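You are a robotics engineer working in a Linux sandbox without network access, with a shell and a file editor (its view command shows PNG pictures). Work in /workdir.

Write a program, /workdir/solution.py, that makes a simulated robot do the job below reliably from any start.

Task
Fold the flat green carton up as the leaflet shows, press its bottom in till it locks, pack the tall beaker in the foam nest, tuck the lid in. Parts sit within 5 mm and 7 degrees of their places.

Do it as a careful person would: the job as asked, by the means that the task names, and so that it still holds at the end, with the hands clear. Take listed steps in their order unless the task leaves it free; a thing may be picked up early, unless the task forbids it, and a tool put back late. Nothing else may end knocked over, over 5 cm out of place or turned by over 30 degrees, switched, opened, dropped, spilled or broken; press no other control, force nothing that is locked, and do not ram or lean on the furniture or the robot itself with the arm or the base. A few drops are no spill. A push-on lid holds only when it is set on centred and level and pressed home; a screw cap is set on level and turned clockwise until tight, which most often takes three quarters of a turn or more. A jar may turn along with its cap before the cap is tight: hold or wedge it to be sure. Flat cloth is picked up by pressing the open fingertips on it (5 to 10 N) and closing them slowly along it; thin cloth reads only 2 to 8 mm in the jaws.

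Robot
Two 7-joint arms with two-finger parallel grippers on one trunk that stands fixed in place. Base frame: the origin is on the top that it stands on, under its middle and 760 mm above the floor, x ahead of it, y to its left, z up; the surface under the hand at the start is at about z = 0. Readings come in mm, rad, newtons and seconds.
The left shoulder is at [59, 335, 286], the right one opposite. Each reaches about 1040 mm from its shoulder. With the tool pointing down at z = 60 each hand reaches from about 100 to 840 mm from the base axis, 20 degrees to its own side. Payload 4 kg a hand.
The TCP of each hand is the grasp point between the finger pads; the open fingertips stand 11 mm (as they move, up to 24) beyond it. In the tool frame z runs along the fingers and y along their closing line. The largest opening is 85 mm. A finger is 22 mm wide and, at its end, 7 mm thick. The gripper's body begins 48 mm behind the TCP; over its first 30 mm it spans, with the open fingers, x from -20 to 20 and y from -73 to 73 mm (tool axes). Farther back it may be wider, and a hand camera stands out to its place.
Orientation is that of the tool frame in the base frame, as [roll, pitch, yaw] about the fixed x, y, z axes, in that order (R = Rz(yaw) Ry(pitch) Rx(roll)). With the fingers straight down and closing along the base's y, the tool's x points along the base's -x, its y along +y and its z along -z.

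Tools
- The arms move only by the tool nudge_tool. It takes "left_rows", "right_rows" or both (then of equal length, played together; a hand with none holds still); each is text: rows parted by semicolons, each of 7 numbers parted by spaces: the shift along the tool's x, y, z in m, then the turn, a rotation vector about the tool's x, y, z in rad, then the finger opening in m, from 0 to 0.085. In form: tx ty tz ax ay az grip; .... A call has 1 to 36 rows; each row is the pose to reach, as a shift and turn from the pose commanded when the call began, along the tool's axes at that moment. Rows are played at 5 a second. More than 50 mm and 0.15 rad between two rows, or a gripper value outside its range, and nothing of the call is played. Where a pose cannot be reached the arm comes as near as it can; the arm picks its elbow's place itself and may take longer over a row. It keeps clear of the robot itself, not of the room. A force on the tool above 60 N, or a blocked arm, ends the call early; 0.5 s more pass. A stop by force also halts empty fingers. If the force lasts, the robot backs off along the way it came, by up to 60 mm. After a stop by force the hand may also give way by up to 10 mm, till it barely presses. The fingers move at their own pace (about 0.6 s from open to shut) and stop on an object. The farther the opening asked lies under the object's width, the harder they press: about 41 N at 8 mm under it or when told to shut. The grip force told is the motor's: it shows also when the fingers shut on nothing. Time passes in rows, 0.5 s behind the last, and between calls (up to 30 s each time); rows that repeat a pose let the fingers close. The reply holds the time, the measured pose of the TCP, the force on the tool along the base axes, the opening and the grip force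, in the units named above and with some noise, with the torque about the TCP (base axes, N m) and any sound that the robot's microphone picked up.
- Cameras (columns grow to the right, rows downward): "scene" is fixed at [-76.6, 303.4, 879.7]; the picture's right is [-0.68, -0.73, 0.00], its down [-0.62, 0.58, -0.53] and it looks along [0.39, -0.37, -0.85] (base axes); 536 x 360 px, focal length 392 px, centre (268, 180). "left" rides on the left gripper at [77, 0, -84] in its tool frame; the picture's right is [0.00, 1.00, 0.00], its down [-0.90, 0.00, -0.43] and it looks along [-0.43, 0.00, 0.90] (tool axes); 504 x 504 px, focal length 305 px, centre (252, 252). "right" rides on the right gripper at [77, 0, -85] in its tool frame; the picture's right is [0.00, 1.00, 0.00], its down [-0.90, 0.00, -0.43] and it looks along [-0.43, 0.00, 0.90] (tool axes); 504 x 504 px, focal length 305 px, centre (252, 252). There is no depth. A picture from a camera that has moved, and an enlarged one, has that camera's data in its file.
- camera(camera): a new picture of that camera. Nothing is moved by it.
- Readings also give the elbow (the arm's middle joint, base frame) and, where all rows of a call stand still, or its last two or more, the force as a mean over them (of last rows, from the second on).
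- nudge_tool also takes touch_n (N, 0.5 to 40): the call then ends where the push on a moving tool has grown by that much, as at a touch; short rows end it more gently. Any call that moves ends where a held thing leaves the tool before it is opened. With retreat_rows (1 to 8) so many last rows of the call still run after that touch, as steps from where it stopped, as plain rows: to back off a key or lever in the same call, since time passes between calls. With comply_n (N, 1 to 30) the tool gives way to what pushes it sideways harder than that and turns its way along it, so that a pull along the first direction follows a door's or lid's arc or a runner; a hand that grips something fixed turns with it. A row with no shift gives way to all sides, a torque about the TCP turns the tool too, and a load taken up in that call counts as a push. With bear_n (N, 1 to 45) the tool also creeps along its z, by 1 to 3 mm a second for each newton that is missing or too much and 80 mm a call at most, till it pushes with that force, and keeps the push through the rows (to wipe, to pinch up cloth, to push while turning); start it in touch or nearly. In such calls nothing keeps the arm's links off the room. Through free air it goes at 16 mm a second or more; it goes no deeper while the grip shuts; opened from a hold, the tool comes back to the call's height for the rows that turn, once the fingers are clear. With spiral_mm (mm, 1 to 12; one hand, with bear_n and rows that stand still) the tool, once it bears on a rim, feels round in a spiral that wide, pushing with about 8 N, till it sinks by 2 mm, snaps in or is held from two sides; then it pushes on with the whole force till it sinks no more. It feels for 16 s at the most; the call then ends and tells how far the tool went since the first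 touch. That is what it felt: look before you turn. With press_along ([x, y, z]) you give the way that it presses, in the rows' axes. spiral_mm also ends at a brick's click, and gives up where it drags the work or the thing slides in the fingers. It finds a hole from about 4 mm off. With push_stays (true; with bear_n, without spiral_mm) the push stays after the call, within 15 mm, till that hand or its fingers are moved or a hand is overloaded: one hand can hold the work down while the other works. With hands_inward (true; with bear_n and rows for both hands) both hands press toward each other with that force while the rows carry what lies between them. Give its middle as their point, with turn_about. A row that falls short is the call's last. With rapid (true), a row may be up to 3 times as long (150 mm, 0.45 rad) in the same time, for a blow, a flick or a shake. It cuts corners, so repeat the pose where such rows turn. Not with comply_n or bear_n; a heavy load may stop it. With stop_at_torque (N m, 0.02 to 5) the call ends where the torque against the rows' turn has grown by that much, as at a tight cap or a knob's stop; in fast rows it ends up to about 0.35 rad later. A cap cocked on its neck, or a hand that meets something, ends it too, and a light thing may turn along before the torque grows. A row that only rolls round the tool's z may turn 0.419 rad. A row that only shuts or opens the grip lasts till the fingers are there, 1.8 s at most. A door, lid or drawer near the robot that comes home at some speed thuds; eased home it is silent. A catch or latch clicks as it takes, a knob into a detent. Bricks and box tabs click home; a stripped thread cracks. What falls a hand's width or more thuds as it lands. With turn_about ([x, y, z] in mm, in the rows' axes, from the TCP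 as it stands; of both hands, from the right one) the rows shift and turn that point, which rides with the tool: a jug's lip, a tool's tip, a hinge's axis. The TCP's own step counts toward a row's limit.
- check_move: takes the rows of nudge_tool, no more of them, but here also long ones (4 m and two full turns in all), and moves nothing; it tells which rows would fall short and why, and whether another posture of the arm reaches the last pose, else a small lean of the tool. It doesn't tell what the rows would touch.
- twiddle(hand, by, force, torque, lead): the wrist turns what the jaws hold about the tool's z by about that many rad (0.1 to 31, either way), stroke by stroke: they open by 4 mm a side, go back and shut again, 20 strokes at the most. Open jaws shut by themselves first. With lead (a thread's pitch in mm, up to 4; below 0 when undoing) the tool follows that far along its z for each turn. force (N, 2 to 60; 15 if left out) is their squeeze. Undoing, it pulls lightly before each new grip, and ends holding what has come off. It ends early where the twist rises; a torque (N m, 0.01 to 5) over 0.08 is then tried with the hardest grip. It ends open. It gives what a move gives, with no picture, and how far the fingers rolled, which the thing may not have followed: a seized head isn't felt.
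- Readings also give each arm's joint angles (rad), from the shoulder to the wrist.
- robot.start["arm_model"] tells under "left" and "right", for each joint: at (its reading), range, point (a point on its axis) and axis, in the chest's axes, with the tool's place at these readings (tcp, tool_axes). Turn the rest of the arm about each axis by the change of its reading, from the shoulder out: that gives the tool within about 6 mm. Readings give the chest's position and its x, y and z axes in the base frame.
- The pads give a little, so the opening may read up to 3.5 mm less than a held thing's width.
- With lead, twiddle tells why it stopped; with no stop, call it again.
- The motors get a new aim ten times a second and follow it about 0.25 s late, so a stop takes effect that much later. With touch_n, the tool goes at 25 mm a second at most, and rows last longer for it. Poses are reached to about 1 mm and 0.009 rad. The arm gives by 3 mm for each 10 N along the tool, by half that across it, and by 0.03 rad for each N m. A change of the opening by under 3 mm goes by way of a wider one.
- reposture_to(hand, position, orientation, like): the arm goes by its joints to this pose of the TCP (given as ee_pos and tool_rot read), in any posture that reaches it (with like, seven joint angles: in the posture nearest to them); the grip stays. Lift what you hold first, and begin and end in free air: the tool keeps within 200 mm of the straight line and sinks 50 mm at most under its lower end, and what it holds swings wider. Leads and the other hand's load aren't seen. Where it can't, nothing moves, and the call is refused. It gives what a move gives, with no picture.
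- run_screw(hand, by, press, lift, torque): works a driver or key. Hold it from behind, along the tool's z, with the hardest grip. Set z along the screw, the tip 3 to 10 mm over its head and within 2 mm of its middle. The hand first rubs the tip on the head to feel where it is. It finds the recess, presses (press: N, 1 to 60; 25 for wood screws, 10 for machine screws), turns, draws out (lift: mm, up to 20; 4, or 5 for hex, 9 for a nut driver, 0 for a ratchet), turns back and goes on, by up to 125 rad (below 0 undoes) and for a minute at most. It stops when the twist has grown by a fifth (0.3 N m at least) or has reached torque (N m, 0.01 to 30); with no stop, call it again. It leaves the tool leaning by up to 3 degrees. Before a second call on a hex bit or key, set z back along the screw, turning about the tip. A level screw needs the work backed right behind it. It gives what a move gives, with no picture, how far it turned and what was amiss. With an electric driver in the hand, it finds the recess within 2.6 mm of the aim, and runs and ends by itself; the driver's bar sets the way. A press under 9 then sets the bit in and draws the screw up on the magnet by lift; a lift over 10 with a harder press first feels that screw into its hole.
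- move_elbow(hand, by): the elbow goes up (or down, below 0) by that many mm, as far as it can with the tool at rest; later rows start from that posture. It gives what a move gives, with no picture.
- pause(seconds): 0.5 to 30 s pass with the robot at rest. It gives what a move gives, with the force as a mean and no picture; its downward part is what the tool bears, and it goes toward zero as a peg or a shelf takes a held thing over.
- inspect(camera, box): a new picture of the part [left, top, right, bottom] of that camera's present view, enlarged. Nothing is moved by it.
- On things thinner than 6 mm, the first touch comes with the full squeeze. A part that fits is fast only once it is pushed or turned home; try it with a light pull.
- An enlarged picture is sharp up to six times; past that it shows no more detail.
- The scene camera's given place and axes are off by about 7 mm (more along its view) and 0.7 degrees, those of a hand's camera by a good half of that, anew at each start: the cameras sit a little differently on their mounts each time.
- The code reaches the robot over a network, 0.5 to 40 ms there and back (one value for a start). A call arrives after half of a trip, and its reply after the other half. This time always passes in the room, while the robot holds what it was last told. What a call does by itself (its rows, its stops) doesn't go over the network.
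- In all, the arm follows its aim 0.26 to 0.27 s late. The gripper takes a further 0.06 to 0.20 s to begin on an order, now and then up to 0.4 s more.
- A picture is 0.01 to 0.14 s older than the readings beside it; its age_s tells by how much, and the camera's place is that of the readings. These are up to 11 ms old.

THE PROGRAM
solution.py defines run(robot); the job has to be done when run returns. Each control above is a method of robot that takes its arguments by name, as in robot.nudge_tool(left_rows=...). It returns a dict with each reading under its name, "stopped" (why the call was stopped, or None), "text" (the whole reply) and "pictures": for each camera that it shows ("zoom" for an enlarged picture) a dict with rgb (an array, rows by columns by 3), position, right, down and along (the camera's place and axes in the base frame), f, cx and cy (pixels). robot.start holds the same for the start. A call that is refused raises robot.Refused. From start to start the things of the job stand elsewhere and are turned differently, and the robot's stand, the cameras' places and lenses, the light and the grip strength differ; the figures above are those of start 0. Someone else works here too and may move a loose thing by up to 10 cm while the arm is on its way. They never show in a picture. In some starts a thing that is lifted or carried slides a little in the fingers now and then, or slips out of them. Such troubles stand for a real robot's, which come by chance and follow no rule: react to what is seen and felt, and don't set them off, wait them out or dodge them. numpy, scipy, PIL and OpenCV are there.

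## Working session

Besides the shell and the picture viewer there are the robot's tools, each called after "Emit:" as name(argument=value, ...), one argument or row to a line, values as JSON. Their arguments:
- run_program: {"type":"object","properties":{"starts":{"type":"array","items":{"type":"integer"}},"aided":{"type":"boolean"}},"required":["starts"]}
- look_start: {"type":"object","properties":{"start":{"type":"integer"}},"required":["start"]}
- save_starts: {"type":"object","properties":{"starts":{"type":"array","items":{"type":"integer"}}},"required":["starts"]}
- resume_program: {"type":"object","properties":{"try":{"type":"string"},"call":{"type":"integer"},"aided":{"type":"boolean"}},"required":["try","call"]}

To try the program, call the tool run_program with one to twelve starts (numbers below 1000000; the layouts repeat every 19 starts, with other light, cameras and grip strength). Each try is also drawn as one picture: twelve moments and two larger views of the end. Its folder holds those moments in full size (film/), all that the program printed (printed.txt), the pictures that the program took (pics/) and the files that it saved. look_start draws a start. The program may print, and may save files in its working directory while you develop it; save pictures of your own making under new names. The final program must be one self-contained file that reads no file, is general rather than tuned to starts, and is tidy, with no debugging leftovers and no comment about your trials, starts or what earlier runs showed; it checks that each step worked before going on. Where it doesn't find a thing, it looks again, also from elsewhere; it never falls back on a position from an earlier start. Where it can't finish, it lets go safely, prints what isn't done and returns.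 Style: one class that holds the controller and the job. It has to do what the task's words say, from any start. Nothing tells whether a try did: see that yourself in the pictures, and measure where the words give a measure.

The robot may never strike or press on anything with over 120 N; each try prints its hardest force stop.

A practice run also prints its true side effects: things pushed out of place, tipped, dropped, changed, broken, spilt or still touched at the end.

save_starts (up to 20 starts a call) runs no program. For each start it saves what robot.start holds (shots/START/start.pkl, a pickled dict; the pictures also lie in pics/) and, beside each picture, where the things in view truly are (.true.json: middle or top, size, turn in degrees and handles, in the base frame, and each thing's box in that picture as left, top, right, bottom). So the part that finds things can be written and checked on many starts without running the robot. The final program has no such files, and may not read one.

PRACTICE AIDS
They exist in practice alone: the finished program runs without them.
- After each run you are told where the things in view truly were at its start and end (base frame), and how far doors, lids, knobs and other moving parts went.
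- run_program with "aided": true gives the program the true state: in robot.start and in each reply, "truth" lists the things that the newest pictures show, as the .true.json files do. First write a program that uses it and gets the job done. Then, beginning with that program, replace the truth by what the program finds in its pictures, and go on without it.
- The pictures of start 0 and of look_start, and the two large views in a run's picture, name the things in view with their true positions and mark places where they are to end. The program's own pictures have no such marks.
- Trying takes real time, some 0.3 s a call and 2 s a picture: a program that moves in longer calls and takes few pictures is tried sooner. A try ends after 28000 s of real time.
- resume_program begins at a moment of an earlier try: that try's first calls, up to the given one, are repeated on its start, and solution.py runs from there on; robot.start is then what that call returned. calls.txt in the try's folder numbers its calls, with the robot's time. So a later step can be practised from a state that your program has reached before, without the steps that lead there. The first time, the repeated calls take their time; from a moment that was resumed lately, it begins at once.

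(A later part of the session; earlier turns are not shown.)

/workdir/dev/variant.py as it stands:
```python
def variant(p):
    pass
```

```bash
cd /workdir; ls; wc -l src/*.py; cat mk.sh
```

```text
dev
mk.sh
pics
runs
shots
solution.py
src
start0
tmp
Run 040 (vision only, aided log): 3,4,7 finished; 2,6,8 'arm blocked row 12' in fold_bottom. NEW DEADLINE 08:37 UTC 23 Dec
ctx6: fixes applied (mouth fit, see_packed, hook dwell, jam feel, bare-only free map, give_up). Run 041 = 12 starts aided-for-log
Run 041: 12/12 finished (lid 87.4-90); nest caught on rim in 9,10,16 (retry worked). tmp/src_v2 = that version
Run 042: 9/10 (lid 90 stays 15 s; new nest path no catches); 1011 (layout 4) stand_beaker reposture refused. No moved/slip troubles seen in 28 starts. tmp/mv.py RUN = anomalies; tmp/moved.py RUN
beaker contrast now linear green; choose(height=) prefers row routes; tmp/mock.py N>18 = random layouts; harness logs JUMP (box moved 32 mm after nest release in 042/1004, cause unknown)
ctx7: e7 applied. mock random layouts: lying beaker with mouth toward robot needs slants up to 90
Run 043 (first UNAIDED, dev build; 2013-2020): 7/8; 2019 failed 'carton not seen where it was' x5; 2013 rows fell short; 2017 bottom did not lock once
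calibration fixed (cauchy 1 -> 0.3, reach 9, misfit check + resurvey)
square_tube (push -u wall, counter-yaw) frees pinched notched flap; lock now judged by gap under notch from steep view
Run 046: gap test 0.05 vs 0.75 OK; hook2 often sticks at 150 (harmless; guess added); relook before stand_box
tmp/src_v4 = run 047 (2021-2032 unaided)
  171 src/00_head.py
  289 src/10_motion.py
  142 src/20_sight.py
  152 src/25_fit.py
  118 src/27_see.py
  540 src/30_job.py
   86 src/40_run.py
    4 src/99_run.py
 1502 total
#!/bin/bash
# usage: mk.sh dev <most setbacks> [until] [resume pkl] | mk.sh final
cd /workdir
if [ "$1" = final ]; then cat src/[0-9]*.py > solution.py; exit; fi
{ cat src/[0-8]*.py dev/harness.py dev/variant.py; echo "MOST=$2; UNTIL='$3'; RESUME='$4'"; } > solution.py
python3 -m py_compile solution.py && rm -rf __pycache__
```

```bash
cd /workdir; cat src/00_head.py src/10_motion.py
```

```text
"""Folds the green carton, locks its bottom, packs nest and beaker and tucks the lid in.

Lengths are in mm and angles in degrees. A pose is a 4 x 4 matrix in the robot's base frame.
The carton's frame lies in the middle of its printed front wall: x runs across that wall,
y towards the lid and z out of the carton.
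"""
import collections
import itertools
from types import SimpleNamespace

import cv2
import numpy as np
from scipy.optimize import least_squares
from scipy.spatial import ConvexHull
from scipy.spatial.transform import Rotation

X, Y, Z = np.eye(3)
HANDS = ('left', 'right')


def sin(angle):
    return np.sin(np.radians(angle))


def cos(angle):
    return np.cos(np.radians(angle))


def unit(vectors):
    vectors = np.asarray(vectors, float)
    return vectors / (np.linalg.norm(vectors, axis=-1, keepdims=True) + 1e-12)


def heading(vector):
    return np.degrees(np.arctan2(vector[1], vector[0]))


def angle_between(a, b):
    return np.degrees(np.arccos(np.clip(unit(a) @ unit(b), -1, 1)))


def shift(*offset):
    pose = np.eye(4)
    pose[:3, 3] = np.hstack(offset)
    return pose


def spin(vector):
    """The turn by a rotation vector given in degrees."""
    pose = np.eye(4)
    pose[:3, :3] = cv2.Rodrigues(np.radians(np.asarray(vector, float)))[0]
    return pose


def turn_of(pose):
    """The rotation vector of a pose, in degrees."""
    return np.degrees(Rotation.from_matrix(pose[:3, :3]).as_rotvec())


def aimed(z, y):
    """The turn whose z axis is z and whose y axis is nearest to y."""
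    z = unit(z)
    y = unit(y - z * np.dot(y, z))
    pose = np.eye(4)
    pose[:3, :3] = np.column_stack([np.cross(y, z), y, z])
    return pose


def downward(yaw):
    """Fingers straight down, the hand's camera on the side that this heading points to."""
    return spin(Z * yaw) @ aimed(-Z, -Y)


def placed(position, pose):
    pose = pose.copy()
    pose[:3, 3] = position
    return pose


def inverse(pose):
    return np.linalg.inv(pose)


def carried(pose, points):
    return np.asarray(points, float) @ pose[:3, :3].T + pose[:3, 3]


def model(pose, angles=None):
    """A thing's pose and, for the carton, the angles of its folds."""
    return SimpleNamespace(pose=pose, angles=dict(angles or {}))


def tip_reach(opening):
    """How far the fingertips stand beyond the TCP at an opening."""
    return 11 + 57 * (np.cos(np.arcsin(opening / 114 - 0.1045)) - 0.766)


def project(view, points):
    """Pixels (as array indices) of points given in the base frame."""
    local = (points - view.pose[:3, 3]) @ view.pose[:3, :3]
    return local[..., :2] / np.maximum(local[..., 2:], 1) * view.focal + view.centre


def rays(view, pixels):
    flat = (np.asarray(pixels, float) - view.centre) / view.focal
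    return np.concatenate([flat, np.ones(flat.shape[:-1] + (1,))], -1) @ view.pose[:3, :3].T


def sample(image, pixels):
    """Bilinear look-up, zero outside of the image."""
    pixels = np.float32(np.atleast_2d(pixels))
    grid = pixels if pixels.ndim == 3 else pixels[None]
    values = cv2.remap(image, grid, None, cv2.INTER_LINEAR)
    return values if pixels.ndim == 3 else values[0]


def inside(polygon, points):
    """Which points lie in a polygon."""
    x, y = points[..., :1], points[..., 1:2]
    (x0, y0), (x1, y1) = polygon.T, np.roll(polygon, 1, 0).T
    return (((y0 > y) != (y1 > y)) & (x < x0 + (y - y0) * (x1 - x0) / (y1 - y0 + 1e-9))).sum(-1) % 2 == 1


def edge_normals(pixels, along, outward):
    """Unit normals of edges through pixels and along, pointing to the side of outward."""
    normals = unit(along - pixels)[:, ::-1] * [1, -1]
    return normals * np.sign(((outward - pixels) * normals).sum(1, keepdims=True))


def find_edges(image, pixels, normals, reach):
    """Offset along each normal at which the image drops most steeply, and the size of that drop."""
    steps = np.arange(-reach - 2, reach + 2.1, 0.5)
    line = pixels[:, None] + normals[:, None] * steps[:, None]
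    along = (normals[:, ::-1] * [1.5, -1.5])[:, None]
    profile = sum(sample(image, line + side * along) for side in (-1, 0, 1)) / 3
    drop = profile[:, :-6] - profile[:, 6:]
    middle = steps[3:-3]
    best = 1 + (drop * (1 - 0.4 * (middle / (reach + 1)) ** 2))[:, 1:-1].argmax(1)
    slope = profile[:, :-1] - profile[:, 1:]
    near = best[:, None] + np.arange(6)
    weight = np.maximum(np.take_along_axis(slope, near, 1), 0) ** 2 + 1e-12
    offset = (weight * (steps[near] + 0.25)).sum(1) / weight.sum(1)
    return offset, drop[np.arange(len(best)), best]


def outline(*corners):
    """A flat polygon's points, at most 5 mm apart."""
    corners = np.array([(x, y, 0) for x, y in corners], float)
    return np.vstack([np.linspace(a, b, int(np.linalg.norm(b - a) / 5) + 1, endpoint=False)
                      for a, b in zip(corners, np.roll(corners, -1, 0))])


def mirrored(*corners):
    """The outline of which these corners are the right half."""
    return outline(*corners, *((-x, y) for x, y in corners[::-1]))


RING = np.array([(cos(angle), sin(angle), 0) for angle in range(0, 360, 8)])
SHAPES = {
    'front': mirrored((54, -60), (54, 60)),
    'side': mirrored((49, -60), (49, 60)),
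    'notched': mirrored((53.6, 0), (53.1, -66.6), (27.2, -66.6), (27.2, -42.9)),
    'hook1': outline((-45.8, 0), (47.4, 0), (46.9, -47.3), (9, -47.3), (9, -29.5)),
    'tongue': mirrored((52.7, 0), (26.4, -49), (24.9, -64)),
    'dust1': outline((-45.5, 0), (46.3, 0), (27.2, 40.6), (-40.7, 40.6)),
    'lid': mirrored((54, 0), (54, 98.5)),
    'tuck': mirrored((53, 0), (53, 10), (45.5, 18)),
    'nest': mirrored((51.2, -46.5), (51.2, 46.5)),
    'hole': RING * 31,
    'beaker': np.vstack([RING * radius + height * Z for radius, height in ((29, 46), (27.5, -36), (23, -46))])}
SHAPES.update(hook2=SHAPES['hook1'] * [-1, 1, 1], dust2=SHAPES['dust1'] * [-1, 1, 1])


class Setback(Exception):
    """A step did not work; the job looks at what there is and carries on from there."""


class Packer:
    """Controller and job."""

    MOUNT = shift(76.8, 0, -84.6) @ aimed([-0.4298, 0, 0.9029], np.array([-0.9029, 0, -0.4298]))
    CRUISE = 300
    WIDTHS = {'carton': (15, 21, 29), 'nest': (8, 11, 20), 'beaker': (48, 53, 60), 'tipped beaker': (48, 52, 60)}
    PARK = {'left': shift(480, 420, 400) @ downward(20), 'right': shift(380, -400, 400) @ downward(-20)}
    AIR = shift(418, -45, 415) @ spin(Z * 175)
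    HULL = np.array([[0, 0, -20, 14], [0, 0, -65, 36], [0, 0, -120, 42], [0, 0, -190, 50], [0, 0, -260, 55],
                     [0, 0, -320, 60], [80, 0, -95, 26]], float)
    TABLE = np.stack(np.meshgrid(np.arange(40, 640, 5.), np.arange(-400, 640, 5.), 0, indexing='ij'), -1)[:, :, 0]
    FOOTPRINT = np.array([(-152, 178), (-42, 178), (-42, 103), (55, 103), (55, -126), (-126, -126), (-152, -110)], float)

    def __init__(self, robot):
        self.robot = robot
        self.reading = robot.start
        self.arms = robot.start['arm_model']
        self.chest = np.array(robot.start['chest position'], float)
        self.aim = {hand: self.measured(hand) for hand in HANDS}
        self.grip = {hand: 85.0 for hand in HANDS}
        self.correction = {hand: np.eye(4) for hand in HANDS}
        self.misfit = {hand: np.inf for hand in HANDS}
        self.table_colour = {}
        self.carton = self.nest = self.beaker = self.free = None
        self.holding = {hand: None for hand in HANDS}
        self.held = np.eye(4)
        self.packed, self.doubted = [], None
        self.creased = self.finished = False
        self.tries = collections.Counter()

    # ------------------------------------------------------------------ readings and rows

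    def measured(self, hand):
        pose = shift(self.reading[hand + '_ee_pos'])
        pose[:3, :3] = Rotation.from_euler('xyz', self.reading[hand + '_tool_rot']).as_matrix()
        return pose

    def joints(self, hand):
        return np.array(self.reading[hand + '_joint angles'], float)

    def opening(self, hand):
        return self.reading[hand + '_opening']

    def force(self, hand):
        return np.array(self.reading.get(hand + '_mean force', self.reading[hand + '_wrist_force']), float)

    def settle(self, seconds=0.5):
        """Lets the arms come to rest and takes where they are as what they were told."""
        self.reading = self.robot.pause(seconds=seconds)
        for hand in HANDS:
            if np.linalg.norm(self.force(hand)) < 3:
                self.aim[hand] = self.measured(hand)

    @staticmethod
    def between(start, goal, speed, turn):
        """Evenly spaced poses from start (left out) to goal, at most speed mm and turn degrees apart."""
        way, vector = goal[:3, 3] - start[:3, 3], turn_of(inverse(start) @ goal)
        count = max(1, int(np.ceil(max(np.linalg.norm(way) / speed, np.linalg.norm(vector) / turn) - 1e-6)))
        return [shift(way * part) @ start @ spin(vector * part) for part in np.arange(1, count + 1) / count]

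    def rows(self, hand, steps, speed, turn):
        """A step is a pose, an opening or a pair of both."""
        pose, grip, rows = self.aim[hand], self.grip[hand], []
        for step in steps:
            goal, grip = step if isinstance(step, tuple) else (pose, step) if np.isscalar(step) else (step, grip)
            rows += [(stop, grip) for stop in self.between(pose, goal, speed, turn)]
            pose = goal
        return rows

    def play(self, steps, speed=45, turn=8.2, **options):
        """Moves the hands through their steps together. Returns why that was stopped, or None."""
        rows = {hand: self.rows(hand, own, speed, turn) for hand, own in steps.items()}
        count = max(map(len, rows.values()))
        rows = {hand: own + own[-1:] * (count - len(own)) for hand, own in rows.items()}
        while count:
            changes = {hand: [inverse(self.aim[hand]) @ pose for pose, _ in own[:36]] for hand, own in rows.items()}
            size = min(next((k for k, change in enumerate(own) if np.trace(change) < 0.12), len(own))
                       for own in changes.values())
            texts = {hand + '_rows': '; '.join(
                ' '.join('%.5f' % value for value in (*change[:3, 3] / 1000, *np.radians(turn_of(change)), grip / 1000))
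                for change, (_, grip) in zip(changes[hand][:size], own)) for hand, own in rows.items()}
            self.reading = self.robot.nudge_tool(**texts, **options)
            for hand, own in rows.items():
                self.aim[hand], self.grip[hand] = own[size - 1]
                del own[:size]
            count -= size
            why = self.reading['stopped']
            if not why and any(np.linalg.norm((self.measured(h) - self.aim[h])[:3, 3]) > 15 for h in rows):
                why = 'a row fell short'
            if why:
                self.reading = self.robot.pause(seconds=0.5)
                for hand in rows:
                    self.aim[hand] = self.measured(hand)
                    if self.reading[hand + '_finger_force'] < 3:
                        self.grip[hand] = float(np.clip(self.opening(hand), 0, 85))
                return why
        return None

    def move(self, hand, *steps, **options):
        """A move that is meant to run to its end."""
        why = self.play({hand: steps}, **options)
        if why:
            raise Setback('the %s hand was stopped: %s' % (hand, why))

    def feel(self, hand, *steps, limit, speed=5, **options):
        """A slow move that ends at a touch of limit newtons. Tells whether there was one."""
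        why = self.play({hand: steps}, speed=speed, touch_n=limit, **options)
        if why and 'force' not in why:
            raise Setback('the %s hand was stopped: %s' % (hand, why))
        return bool(why)

    def arrive(self, hand, pose, **options):
        """Goes to a pose and takes out what is left of the error there."""
        self.move(hand, pose, pose, **options)
        self.settle()
        self.move(hand, pose)

    # ------------------------------------------------------------------ planning

    def chain(self, hand, joints):
        """The tool's pose and the joints' points and axes."""
        arm, pose, points, axes = self.arms[hand], shift(self.chest), [], []
        for axis, point, zero, angle in zip(arm['axis'], arm['point'], arm['at'], joints):
            points.append(pose[:3, :3] @ point + pose[:3, 3])
            axes.append(pose[:3, :3] @ axis)
            link = spin(np.multiply(axis, np.degrees(angle - zero)))
            link[:3, 3] = point - link[:3, :3] @ point
            pose = pose @ link
        tool = shift(arm['tcp'])
        tool[:3, :3] = np.transpose(arm['tool_axes'])
        return pose @ tool, np.array(points), np.array(axes)

    def joint_step(self, hand, joints, goal, rise=0.0):
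        """The least change of the joints towards a pose, raising the elbow too, and the error before it."""
        tool, points, axes = self.chain(hand, joints)
        error = np.r_[(goal - tool)[:3, 3] / 300, np.radians(turn_of(goal @ inverse(tool)))]
        jacobian = np.vstack([np.cross(axes, tool[:3, 3] - points).T / 300, axes.T])
        solver = jacobian.T @ np.linalg.inv(jacobian @ jacobian.T + 1e-3 * np.eye(6))
        lift = np.r_[np.cross(axes[:3], points[3] - points[:3])[:, 2] / 300 * rise, np.zeros(4)]
        step = solver @ error + lift - solver @ jacobian @ lift
        return step * min(1, 0.4 / (abs(step).max() + 1e-9)), np.linalg.norm(error) * 300

    def margin(self, hand, joints):
        """How far the joints are from their limits, and the elbow from straight, in radians."""
        low, high = np.transpose(self.arms[hand]['range'])
        return min((np.minimum(joints - low, high - joints) * [1, 1, 1, 2.5, 1, 2, 0.5]).min(), joints[3] - 0.3)

    def posture(self, hand, pose):
        """Joints that reach a pose with the elbow up, and their margin (below 0 if none do)."""
        wrist = carried(pose, -309 * Z) - self.shoulder(hand)
        joints = np.array([np.radians(heading(wrist)) * (-1 if hand == 'left' else 1), 0.5, 0, 1.6, 0, 1.2, 0])
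        for count in range(36):
            step, error = self.joint_step(hand, joints, pose, rise=0.6 * (count < 30))
            joints = (joints + step + np.pi) % (2 * np.pi) - np.pi
        return joints, self.margin(hand, joints) - error / 20

    def shoulder(self, hand):
        return self.chest + self.arms[hand]['point'][1]

    def follow(self, hand, joints, poses):
        """The joints after these poses, as the controller would move them, and the least margin on the way."""
        worst = np.inf
        for pose in poses:
            for _ in range(3):
                step, error = self.joint_step(hand, joints, pose)
                joints = joints + step
            worst = min(worst, self.margin(hand, joints) - error / 50)
        return joints, worst

    def raise_elbow(self, hand):
        """Turns the elbow back to the top if it has swung out."""
        _, points, _ = self.chain(hand, self.joints(hand))
        line = unit(points[5] - points[1])
        out, top = (way - line * (way @ line) for way in (points[3] - points[1], Z))
        if angle_between(out, top) > 12:
            self.reading = self.robot.move_elbow(hand=hand, by=300)

    def lifted(self, hand, pose, height, reach=670):
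        """A pose raised to a height, or as near to that as the arm's length allows."""
        wrist = carried(pose, -309 * Z) - self.shoulder(hand)
        spare = np.sqrt(max(0, reach ** 2 - wrist[:2] @ wrist[:2])) - wrist[2]
        return shift(Z * max(0, min(height - pose[2, 3], spare))) @ pose

    def route(self, hand, goal, height, lead):
        """Poses up to a height, across and down to the goal, rolling the way that the wrist can go.

        All but the roll is done within the first part of the way across that lead tells."""
        start = self.aim[hand]
        first, last = self.lifted(hand, start, height), self.lifted(hand, goal, height)
        way, change = (last - first)[:3, 3], inverse(first) @ last
        swing = unit(np.cross(Z, change[:3, 2])) * angle_between(Z, change[:3, 2])
        roll = turn_of(spin(-swing) @ change)[2]
        rise = self.between(start, first, 44, 8) if first[2, 3] > start[2, 3] else []
        descent = self.between(last, goal, 35, 8) if last[2, 3] > goal[2, 3] else []
        best = (-0.03, None)
        for twist in sorted((roll - 360, roll, roll + 360), key=abs):
            count = int(max(np.linalg.norm(way) / 44 / lead, np.hypot(twist, np.linalg.norm(swing) / lead) / 7.5)) + 1
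            poses = rise + [shift(way * min(1, part / lead)) @ first @ spin(swing * min(1, part / lead))
                            @ spin(Z * twist * part) for part in np.arange(1, count + 1) / count] + descent
            best = max(best, (self.follow(hand, self.joints(hand), poses)[1], poses), key=lambda route: route[0])
            if best[0] > 0.06:
                break
        return best[1], first, last

    def travel(self, hand, goal, grip=None, height=CRUISE, lead=1.0):
        """Takes a hand to a pose through the free air above the work."""
        poses, first, last = self.route(hand, goal, height, lead)
        if poses is None:
            self.move(hand, first)
            self.raise_elbow(hand)
            poses, first, last = self.route(hand, goal, height, lead)
        if poses is None:
            self.reposture(hand, last)
            poses = [last, goal]
        self.move(hand, *poses[:-1], (poses[-1], self.grip[hand] if grip is None else grip), turn=8.5)
        self.raise_elbow(hand)

    def reposture(self, hand, pose):
        """Goes to a pose by the joints, with the elbow up if there is a way to that."""
        goal = dict(hand=hand, position=pose[:3, 3].tolist(),
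                    orientation=Rotation.from_matrix(pose[:3, :3]).as_euler('xyz').tolist())
        try:
            self.reading = self.robot.reposture_to(**goal, like=np.clip(self.posture(hand, pose)[0], -3.04, 3.04).tolist())
        except self.robot.Refused:
            self.reading = self.robot.reposture_to(**goal)
        self.settle()
        self.raise_elbow(hand)

    def clearance(self, pose, opening, ignore=()):
        """The least gap between a hand at this pose and the table, the room and the things of the job."""
        knuckles = [[0, side * (opening / 3 + 24), -50, 20] for side in (-1, 1)]
        hull = np.vstack([self.HULL, knuckles])
        points, radii = carried(pose, hull[:, :3]), hull[:, 3]
        x, y, z = points.T
        clutter = 45 * (hull[:, 2] < -80) * (self.room(self.free, points) < radii / 2)
        gaps = [z - clutter, 570 - y, np.maximum(0.9 * (470 + 0.45 * z - x), z - 285), np.hypot(x, y) - 50]
        for name, centre, radius, top in self.obstacles():
            if name not in ignore:
                aside = np.hypot(x - centre[0], y - centre[1]) - radius
                gaps.append(np.where((aside > 0) & (z > top), np.hypot(aside, z - top), np.maximum(aside, z - top)))
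        return (np.array(gaps) - radii).min()

    def obstacles(self):
        """Upright cylinders round the things of the job: name, middle, radius and top."""
        found = []
        if self.nest is not None:
            found.append(('nest', self.nest[:3, 3], 62, self.nest[2, 3] + 26))
        if self.beaker is not None:
            found.append(('beaker', self.beaker[:3, 3], 30, self.beaker[2, 3] + 46))
        if self.carton is not None and self.standing():
            found += [('box', self.box(across, front, 0)[:3, 3], 34, 165) for across in (-34, 34) for front in (-22, 22)]
            found += [('lid', self.box(across, -54, 0)[:3, 3], 20, 240) for across in (-40, 0, 40)]
        return found

    def choose(self, hand, options, opening, ignore=(), wanted=0.22, height=0):
        """Of (cost, pose, data) the cheapest that the arm reaches, with gaps and joint margins counted in.

        With a height to travel at, a pose costs more if the arm would have to change its posture for it."""
        rated = sorted(((cost + 2 * max(0, 25 - self.clearance(pose, opening, ignore)), pose, data)
                        for cost, pose, data in options
                        if self.in_reach(hand, pose) and self.in_reach(hand, self.lifted(hand, pose, height))),
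                       key=lambda option: option[0])
        best = (np.inf, None, None)
        for cost, pose, data in rated:
            if cost >= best[0]:
                break
            margin = self.posture(hand, pose)[1]
            cost += 500 * max(0, wanted - margin)
            if margin > 0.02 and cost < best[0]:
                cost += 20 * (height > 0 and self.route(hand, pose, height, 1)[0] is None)
                best = min(best, (cost, pose, data), key=lambda option: option[0])
        if best[1] is None:
            raise Setback('the %s arm finds no way to reach there' % hand)
        return best[1:]

    def in_reach(self, hand, pose):
        return 280 < np.linalg.norm(carried(pose, -309 * Z) - self.shoulder(hand)) < 718

    def viewpoint(self, target, along, right, distance, above=14):
        """The tool's pose that shows the target so many degrees above the picture's middle."""
        along = unit(along)
        camera = shift(target - along * distance) @ aimed(along, np.cross(along, right)) @ spin(-above * X)
        return camera @ inverse(self.MOUNT)
```

```bash
cd /workdir; cat src/20_sight.py src/25_fit.py
```

```text
    # ------------------------------------------------------------------ pictures

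    def look(self, hand):
        """A new picture of a hand's camera."""
        picture = self.robot.camera(camera=hand)['pictures'][hand]
        given = shift(picture['position']) @ aimed(picture['along'], np.array(picture['down'], float))
        view = SimpleNamespace(hand=hand, rgb=np.asarray(picture['rgb']), given=given, focal=picture['f'],
                               centre=np.array([picture['cx'], picture['cy']]) - 0.5, opening=self.opening(hand))
        return self.develop(view) if hand in self.table_colour else view

    def develop(self, view, hidden=None):
        """Adds the corrected pose, the colour channels and the part that the fingers and a hidden body leave free."""
        view.pose = view.given @ self.correction[view.hand]
        logs = np.log(np.float32(view.rgb) / np.float32(self.table_colour[view.hand]) + 0.08)
        view.green = logs @ np.float32([-0.75, 1, -0.25])
        view.blue = logs @ np.float32([-0.5, -0.5, 1])
        view.light = logs.mean(2)
        colours = np.exp(logs)
        greenness = colours @ np.float32([-0.75, 1, -0.25])
        view.contrast = {'carton': greenness / 0.09, 'nest': np.sqrt(colours) @ np.float32([-0.5, 0, 1.5]) / 0.15,
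                         'beaker': np.minimum(greenness, 0.35) / 0.1, 'mouth': -view.light / 0.35}
        own = SimpleNamespace(pose=self.MOUNT @ self.correction[view.hand], focal=view.focal, centre=view.centre)
        view.clear = np.ones(view.light.shape, np.float32)
        half, tip = view.opening / 2, tip_reach(view.opening)
        for side in (-1, 1):
            for part in (((12, half - 1, half + 9, tip + 1), (12, half - 1, half + 15, tip - 32)),
                         ((20, half - 2, half + 24, tip - 36), (20, 0, half / 2 + 60, -58))):
                corners = [(x, side * y, z) for width, inner, outer, z in part
                           for x in (-width, width) for y in (inner, outer)]
                cv2.fillConvexPoly(view.clear, cv2.convexHull(np.int32(project(own, np.array(corners)))), 0)
        if hidden is not None:
            cv2.fillConvexPoly(view.clear, cv2.convexHull(np.int32(project(view, hidden))), 0)
        green, blue = (cv2.blur(image, (3, 3)) for image in (view.green, view.blue))
        evidence = {'carton': (view.green - 0.4) / 0.1,
                    'nest': np.minimum.reduce([(blue - 0.1) / 0.04, (view.light - 0.3) / 0.2, (0.15 - green) / 0.05]),
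                    'beaker': np.minimum((green - 0.115) / 0.05, (0.6 - green) / 0.1),
                    'mouth': np.minimum((green - 0.19) / 0.04, (0.65 - green) / 0.1)}
        view.evidence = {kind: cv2.resize(np.clip(image, -1, 1) * view.clear, None, fx=1 / 3, fy=1 / 3,
                                          interpolation=cv2.INTER_AREA) for kind, image in evidence.items()}
        return view

    @staticmethod
    def triangulate(views, poses, tracks):
        """The points that the tracks of pixels show, and the pixel errors that are left."""
        cameras = [SimpleNamespace(pose=pose, focal=view.focal, centre=view.centre) for view, pose in zip(views, poses)]
        ways = np.stack([unit(rays(camera, np.nan_to_num(tracks[:, k]))) for k, camera in enumerate(cameras)], 1)
        across = (np.eye(3) - ways[..., None] * ways[..., None, :]) * ~np.isnan(tracks[..., :1, None])
        sums = np.einsum('nvij,vj->ni', across, [pose[:3, 3] for pose in poses])
        points = np.linalg.solve(across.sum(1) + 1e-9 * np.eye(3), sums[..., None])[..., 0]
        return points, np.nan_to_num(np.stack([project(camera, points) for camera in cameras], 1) - tracks)

    def match(self, views):
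        """Pixels of the same features in several views, NaN where a view lacks one."""
        finder, features, groups = cv2.SIFT_create(1500, contrastThreshold=0.015), [], []
        for view in views:
            keys, marks = finder.detectAndCompute(cv2.cvtColor(view.rgb, cv2.COLOR_RGB2GRAY), np.uint8(view.clear))
            features.append((np.array([key.pt for key in keys]) - 0.25, np.sqrt(marks / marks.sum(1, keepdims=True))))
        for i, j in itertools.combinations(range(len(views)), 2):
            likeness = features[i][1] @ features[j][1].T
            partner, gap = likeness.argmax(1), 1 - np.sort(likeness, 1)[:, -2:]
            kept = np.flatnonzero((likeness.argmax(0)[partner] == np.arange(len(partner)))
                                  & (gap[:, 1] < 0.72 * gap[:, 0]))
            pairs = np.stack([features[i][0][kept], features[j][0][partner[kept]]], 1)
            points, errors = self.triangulate((views[i], views[j]), (views[i].given, views[j].given), pairs)
            for k in kept[(abs(errors).max((1, 2), initial=0) < 8) & (abs(points[:, 2] - 90) < 170)]:
                new = {(i, k), (j, partner[k])}
                groups = [group for group in groups if not group & new] + [
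                    new.union(*(group for group in groups if group & new))]
        tracks = np.full((len(groups), len(views), 2), np.nan)
        for track, group in zip(tracks, groups):
            for i, k in group:
                track[i] = features[i][0][k]
        return tracks

    def calibrate(self, views):
        """Finds how a camera sits on its mount: features must meet in space, the open pads lie on their edges."""
        tracks = self.match(views)
        seen = ~np.isnan(tracks[..., 0])

        def change(x):
            return shift(x[:3]) @ spin(x[3:6] / 5)

        def feature_errors(x):
            poses = [view.given @ change(x) @ change(own) for view, own in zip(views, x[6:].reshape(-1, 6))]
            return np.r_[self.triangulate(views, poses, tracks)[1][seen].ravel(), 0.05 * x[:3], 0.15 * x[3:6], 2 * x[6:]]

        def pad_pixels(x, points):
            own = SimpleNamespace(pose=self.MOUNT @ change(x), focal=views[0].focal, centre=views[0].centre)
            return project(own, points)

        edges = [((-11, side * 42.65, z), Z, (-1, -side, 0)) for side in (-1, 1) for z in np.linspace(-18, 3, 10)]
        edges += [((x, side * 42.65, 11), X, (0, -side, 1)) for side in (-1, 1) for x in np.linspace(-7, 7, 10)]
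        points, along, outward = (np.array(part, float) for part in zip(*edges))
        darkness = -np.mean([view.light for view in views], 0)
        x = np.zeros(6 + 6 * len(views))
        for scale in (1, 0.3):
            x = least_squares(feature_errors, x, loss='cauchy', f_scale=scale, max_nfev=20).x
        for reach in (9, 5, 3, 2):
            pixels = pad_pixels(x, points)
            normals = edge_normals(pixels, pad_pixels(x, points + along), pad_pixels(x, points + outward))
            offset, drop = find_edges(darkness, pixels, normals, reach)
            x = least_squares(lambda x: np.r_[feature_errors(x), (drop > 0.1) * (
                ((pad_pixels(x, points) - pixels) * normals).sum(1) - offset)],
                x, loss='cauchy', f_scale=reach / 6, max_nfev=15).x
        misfit = np.median(abs(feature_errors(x)))
        if misfit < self.misfit[views[0].hand]:
            self.correction[views[0].hand], self.misfit[views[0].hand] = change(x), misfit

    def balance(self, views):
        """Takes the commonest colour in front of the robot, the table's, as this camera's grey."""
        colours = []
        for view in views:
            pixels = project(SimpleNamespace(pose=view.given, focal=view.focal, centre=view.centre), self.TABLE)
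            shown = (pixels > 1).all(-1) & (pixels < [502, 290]).all(-1)
            colours.append(sample(np.float32(view.rgb), pixels)[shown])
        logs = np.log(np.vstack(colours) + 2)
        mode = np.median(logs, 0)
        for width in (0.15, 0.08, 0.05, 0.03):
            apart = logs - mode
            level = apart.mean(1, keepdims=True)
            weight = np.exp(-((apart - level) ** 2).sum(1) / width ** 2 - (level[:, 0] / 0.3) ** 2)
            mode = weight @ logs / weight.sum()
        self.table_colour[views[0].hand] = np.exp(mode) - 2

    def free_table(self, views):
        """For each cell of TABLE how far it is from the nearest one that is not bare table or under the flat carton."""
        votes, shown = 0, 0
        for view in views:
            pixels = project(view, self.TABLE)
            green, blue, light = (sample(cv2.blur(own, (5, 5)), pixels) for own in (view.green, view.blue, view.light))
            clear = sample(view.clear, pixels) > 0.99
            votes += clear & (np.hypot(green, blue) < 0.075) & (light > -0.9) & (light < 0.42)
            shown += clear
        bare = (votes > 0.34 * shown) & (votes >= np.minimum(shown, 2))
        if self.carton.pose[2, 3] < 20:
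            bare |= inside(self.FOOTPRINT * 1.04, carried(inverse(self.carton.pose), self.TABLE)[..., :2])
        return 5 * cv2.distanceTransform(cv2.morphologyEx(np.uint8(bare), cv2.MORPH_CLOSE, np.ones((3, 3))), cv2.DIST_L2, 5)

    def room(self, free, points):
        """How much bare table there is round these points."""
        return sample(free, (points[..., 1::-1] - self.TABLE[0, 0, 1::-1]) / 5)

    # ------------------------------------------------------------------ models and their fit to pictures

    def carton_faces(self, pose, angles):
        """Each face is a pose, an outline and how green its outside and its inside are."""
        walls = [pose]
        for before, turn, after in ((54, 180 - angles['tube'], 49), (49, angles['tube'], 54), (54, 180 - angles['tube'], 49)):
            walls.append(walls[-1] @ shift(before * X) @ spin(Y * turn) @ shift(after * X))
        faces = [(wall, SHAPES['side' if k % 2 else 'front'], (1 if k else 0.5, 0)) for k, wall in enumerate(walls)]
        faces += [(wall @ shift(-hinge * Y) @ spin(X * angles[name]), SHAPES[name], (1, 0))
                  for wall, name, hinge in zip(walls, ('notched', 'hook1', 'tongue', 'hook2'), (58.4, 58.8, 59.3, 58.8))]
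        faces += [(wall @ shift(60 * Y) @ spin(-X * angles[name]), SHAPES[name], (1, 1))
                  for wall, name in zip(walls[1:], ('dust1', 'lid', 'dust2'))]
        return faces + [(faces[-2][0] @ shift(98.5 * Y) @ spin(-X * angles['tuck']), SHAPES['tuck'], (1, 1))]

    @staticmethod
    def render(view, faces, step=1):
        """For every so many pixels which face shows there (or -1) and its colour."""
        size = len(view.rgb) // step
        camera, centre = inverse(view.pose), (view.centre + 0.5) / step - 0.5
        across, down = np.float32((np.arange(size) - centre[:, None]) * step / view.focal)
        nearest, shade, label = np.zeros((size, size), np.float32), np.zeros((size, size), np.float32), np.full((size, size), -1)
        for k, (pose, outline, colours) in enumerate(faces):
            local = camera @ pose
            corners = carried(local, outline)
            corners = corners[corners[:, 2] > 20]
            if len(corners) < 3:
                continue
            pixels = corners[:, :2] / corners[:, 2:] * view.focal / step + centre
            (left, top), (right, bottom) = np.clip(np.int32([pixels.min(0), pixels.max(0) + 2]), 0, size)
            if left == right or top == bottom:
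                continue
            part = np.s_[top:bottom, left:right]
            mask = cv2.fillPoly(np.zeros(label[part].shape, np.uint8), [np.int32((pixels - [left, top]) * 16)], 1, shift=4)
            plane = local[:3, 2] / (local[:3, 2] @ local[:3, 3] + 1e-6)
            nearness = mask * (plane[0] * across[left:right] + plane[1] * down[top:bottom, None] + plane[2])
            front = nearness > nearest[part]
            nearest[part][front], label[part][front] = nearness[front], k
            shade[part][front] = colours[int(local[:3, 2] @ local[:3, 3] > 0)]
        return label, shade

    def faces(self, kind, thing, view):
        """The faces of the carton, the nest's top with its hole, the beaker's mouth or its silhouette from a camera."""
        if kind == 'carton':
            return self.carton_faces(thing.pose, thing.angles)
        if kind == 'nest':
            return [(thing.pose @ shift(22.8 * Z), SHAPES['nest'], (1, 0)), (thing.pose @ shift(23 * Z), SHAPES['hole'], (0, 0))]
        if kind == 'mouth':
            return [(thing.pose @ shift(46 * Z), RING * 25.6, (1, 0))]
        sight = (thing.pose - view.pose)[:3, 3]
        plane = placed(thing.pose[:3, 3], aimed(sight, view.pose[:3, 0]))
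        points = carried(inverse(plane) @ thing.pose, SHAPES['beaker'])
        sides = ConvexHull(points[:, :2] / (1 + points[:, 2:] / np.linalg.norm(sight))).equations
        return [(plane, RING / (RING[:, :2] @ (sides[:, :2] / -sides[:, 2:]).T).max(1, keepdims=True), (1, 1))]

    def agreement(self, kind, thing, views):
        """How many pixels that a thing would colour have its colour, less those that have not."""
        return sum(((self.render(view, self.faces(kind, thing, view), 3)[1] > 0.7) * view.evidence[kind]).sum()
                   for view in views)

    def edge_errors(self, kind, thing, nudged, view, reach):
        """At the edges where a thing changes colour: how far off they are, how clear, and how nudges move them."""
        def outlines(faces, along=0):
            return project(view, np.vstack([carried(pose, np.roll(shape, along, 0)) for pose, shape, _ in faces]))

        faces = self.faces(kind, thing, view)
        label, shade = self.render(view, faces)
        owner = np.concatenate([np.full(len(shape), k) for k, (_, shape, _) in enumerate(faces)])
        pixels, before, after = (outlines(faces, along) for along in (0, 1, -1))
        normals = unit(after - before)[:, ::-1] * [1, -1]
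        sides = np.clip(np.int32(np.rint(pixels + normals * np.reshape([-2.5, 2.5], (2, 1, 1)))), 0, len(label) - 1)
        labels, shades = (image[sides[..., 1], sides[..., 0]] for image in (label, shade))
        kept = (((labels == owner).sum(0) == 1) & (abs(shades[0] - shades[1]) > 0.7)
                & ((unit(after - pixels) * unit(pixels - before)).sum(1) > 0.9)
                & (sample(cv2.erode(view.clear, np.ones((7, 7)), borderValue=0), pixels) > 0.99))
        if not kept.any():
            return np.zeros(0), np.zeros(0), np.zeros((0, len(nudged)))
        normals = (normals * (shades[0] - shades[1])[:, None])[kept]
        offsets, drops = find_edges(view.contrast[kind], pixels[kept], normals, reach)
        moves = [((outlines(self.faces(kind, other, view)) - pixels)[kept] * normals).sum(1) for other in nudged]
        return offsets, np.clip(2 * drops - 1, 0, 1), np.transpose(moves)

    @staticmethod
    def varied(thing, frame, spread, loose):
        """A function from numbers about as large as 1 to the thing shifted, turned (in a frame) and folded.

        A fold that is still straight is taken to be much less loose."""
        def vary(x):
            change = np.multiply(spread, x[:6])
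            folds = {name: thing.angles[name] + amount * loose[name] * (1 if abs(thing.angles[name]) > 5 else 0.25)
                     for name, amount in zip(loose, x[6:])}
            return model(frame @ shift(change[:3]) @ spin(change[3:]) @ inverse(frame) @ thing.pose, {**thing.angles, **folds})
        return vary

    def climb(self, kind, vary, size, views):
        """Changes one number at a time, in ever smaller steps, while the thing's colours agree better."""
        x = np.zeros(size)
        best = self.agreement(kind, vary(x), views)
        price = 2 + 0.004 * abs(best)
        for scale, change, sign in itertools.product((1, 0.5, 0.5, 0.25), np.eye(size), (1, -1)):
            for _ in range(4):
                tried = x + sign * scale * change
                score = self.agreement(kind, vary(tried), views) - price * tried @ tried
                if score <= best:
                    break
                best, x = score, tried
        return x

    def snap(self, kind, vary, x, views):
        """Moves a thing's edges onto those in the pictures. Its support is the share of them that was found."""
        for reach in (9, 9, 6, 4, 3, 2, 2):
            nudged = [vary(x + change) for change in 0.01 * np.eye(len(x))]
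            parts = [self.edge_errors(kind, vary(x), nudged, view, reach) for view in views]
            offsets, clarity, moves = (np.concatenate(part) for part in zip(*parts))
            moves, step = 100 * moves, np.zeros(len(x))
            for width in (reach, reach / 2, reach / 3, reach / 3):
                weights = clarity / (1 + ((offsets - moves @ step) / width) ** 2) ** 2 / (0.5 + reach / 3) ** 2
                step = np.linalg.solve(moves.T * weights @ moves + np.eye(len(x)), moves.T @ (weights * offsets) - x)
            x = x + step
        thing = vary(x)
        edges = (clarity * (abs(offsets - moves @ step) < 1.5)).sum()
        thing.support = edges / (len(offsets) + 5)
        thing.score = edges * thing.support
        return thing

    def measure(self, kind, thing, views, frame, spread, loose=None):
        """The thing as the pictures show it. Spread and loose tell how far its pose and its folds may be off."""
        vary, start = self.varied(thing, frame, spread, loose or {}), np.zeros(6 + len(loose or {}))
        return max((self.snap(kind, vary, x, views) for x in (start, self.climb(kind, vary, len(start), views))),
                   key=lambda found: found.score)

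    def seek(self, kind, views, stances, height, width, spread):
        """Looks all over the table for a thing in one of these stances, where its colour gathers at a height."""
        votes, shown = 0, 0
        for view in views:
            pixels = project(view, self.TABLE + height * Z)
            votes += np.maximum(0, sample(view.evidence[kind], (pixels - 1) / 3))
            shown += sample(view.clear, pixels)
        votes, found = cv2.blur(votes / (shown + 0.5), (width // 5, width // 5)), []
        while len(found) < 4 and (not found or votes.max() > 0.12):
            spot = self.TABLE.reshape(-1, 3)[votes.argmax()]
            votes[np.linalg.norm(self.TABLE - spot, axis=2) < width] = 0
            near = sorted(views, key=lambda view: -view.focal / np.linalg.norm(view.pose[:3, 3] - spot) * sample(
                cv2.blur(view.clear, (91, 91), borderType=cv2.BORDER_CONSTANT), project(view, spot + height * Z))[0])[:4]
            things = [model(shift(spot) @ stance.pose, stance.angles) for stance in stances]
            tries = []
            for thing in sorted(things, key=lambda thing: -self.agreement(kind, thing, near))[:3]:
                vary = self.varied(thing, shift(spot + height * Z), np.multiply(spread, 4), {})
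                thing = vary(self.climb(kind, vary, 6, near))
                tries.append(self.snap(kind, self.varied(thing, shift(thing.pose[:3, 3]), spread, {}), np.zeros(6), near))
            found.append(max(tries, key=lambda thing: thing.support))
        return max(found, key=lambda thing: thing.support)
```

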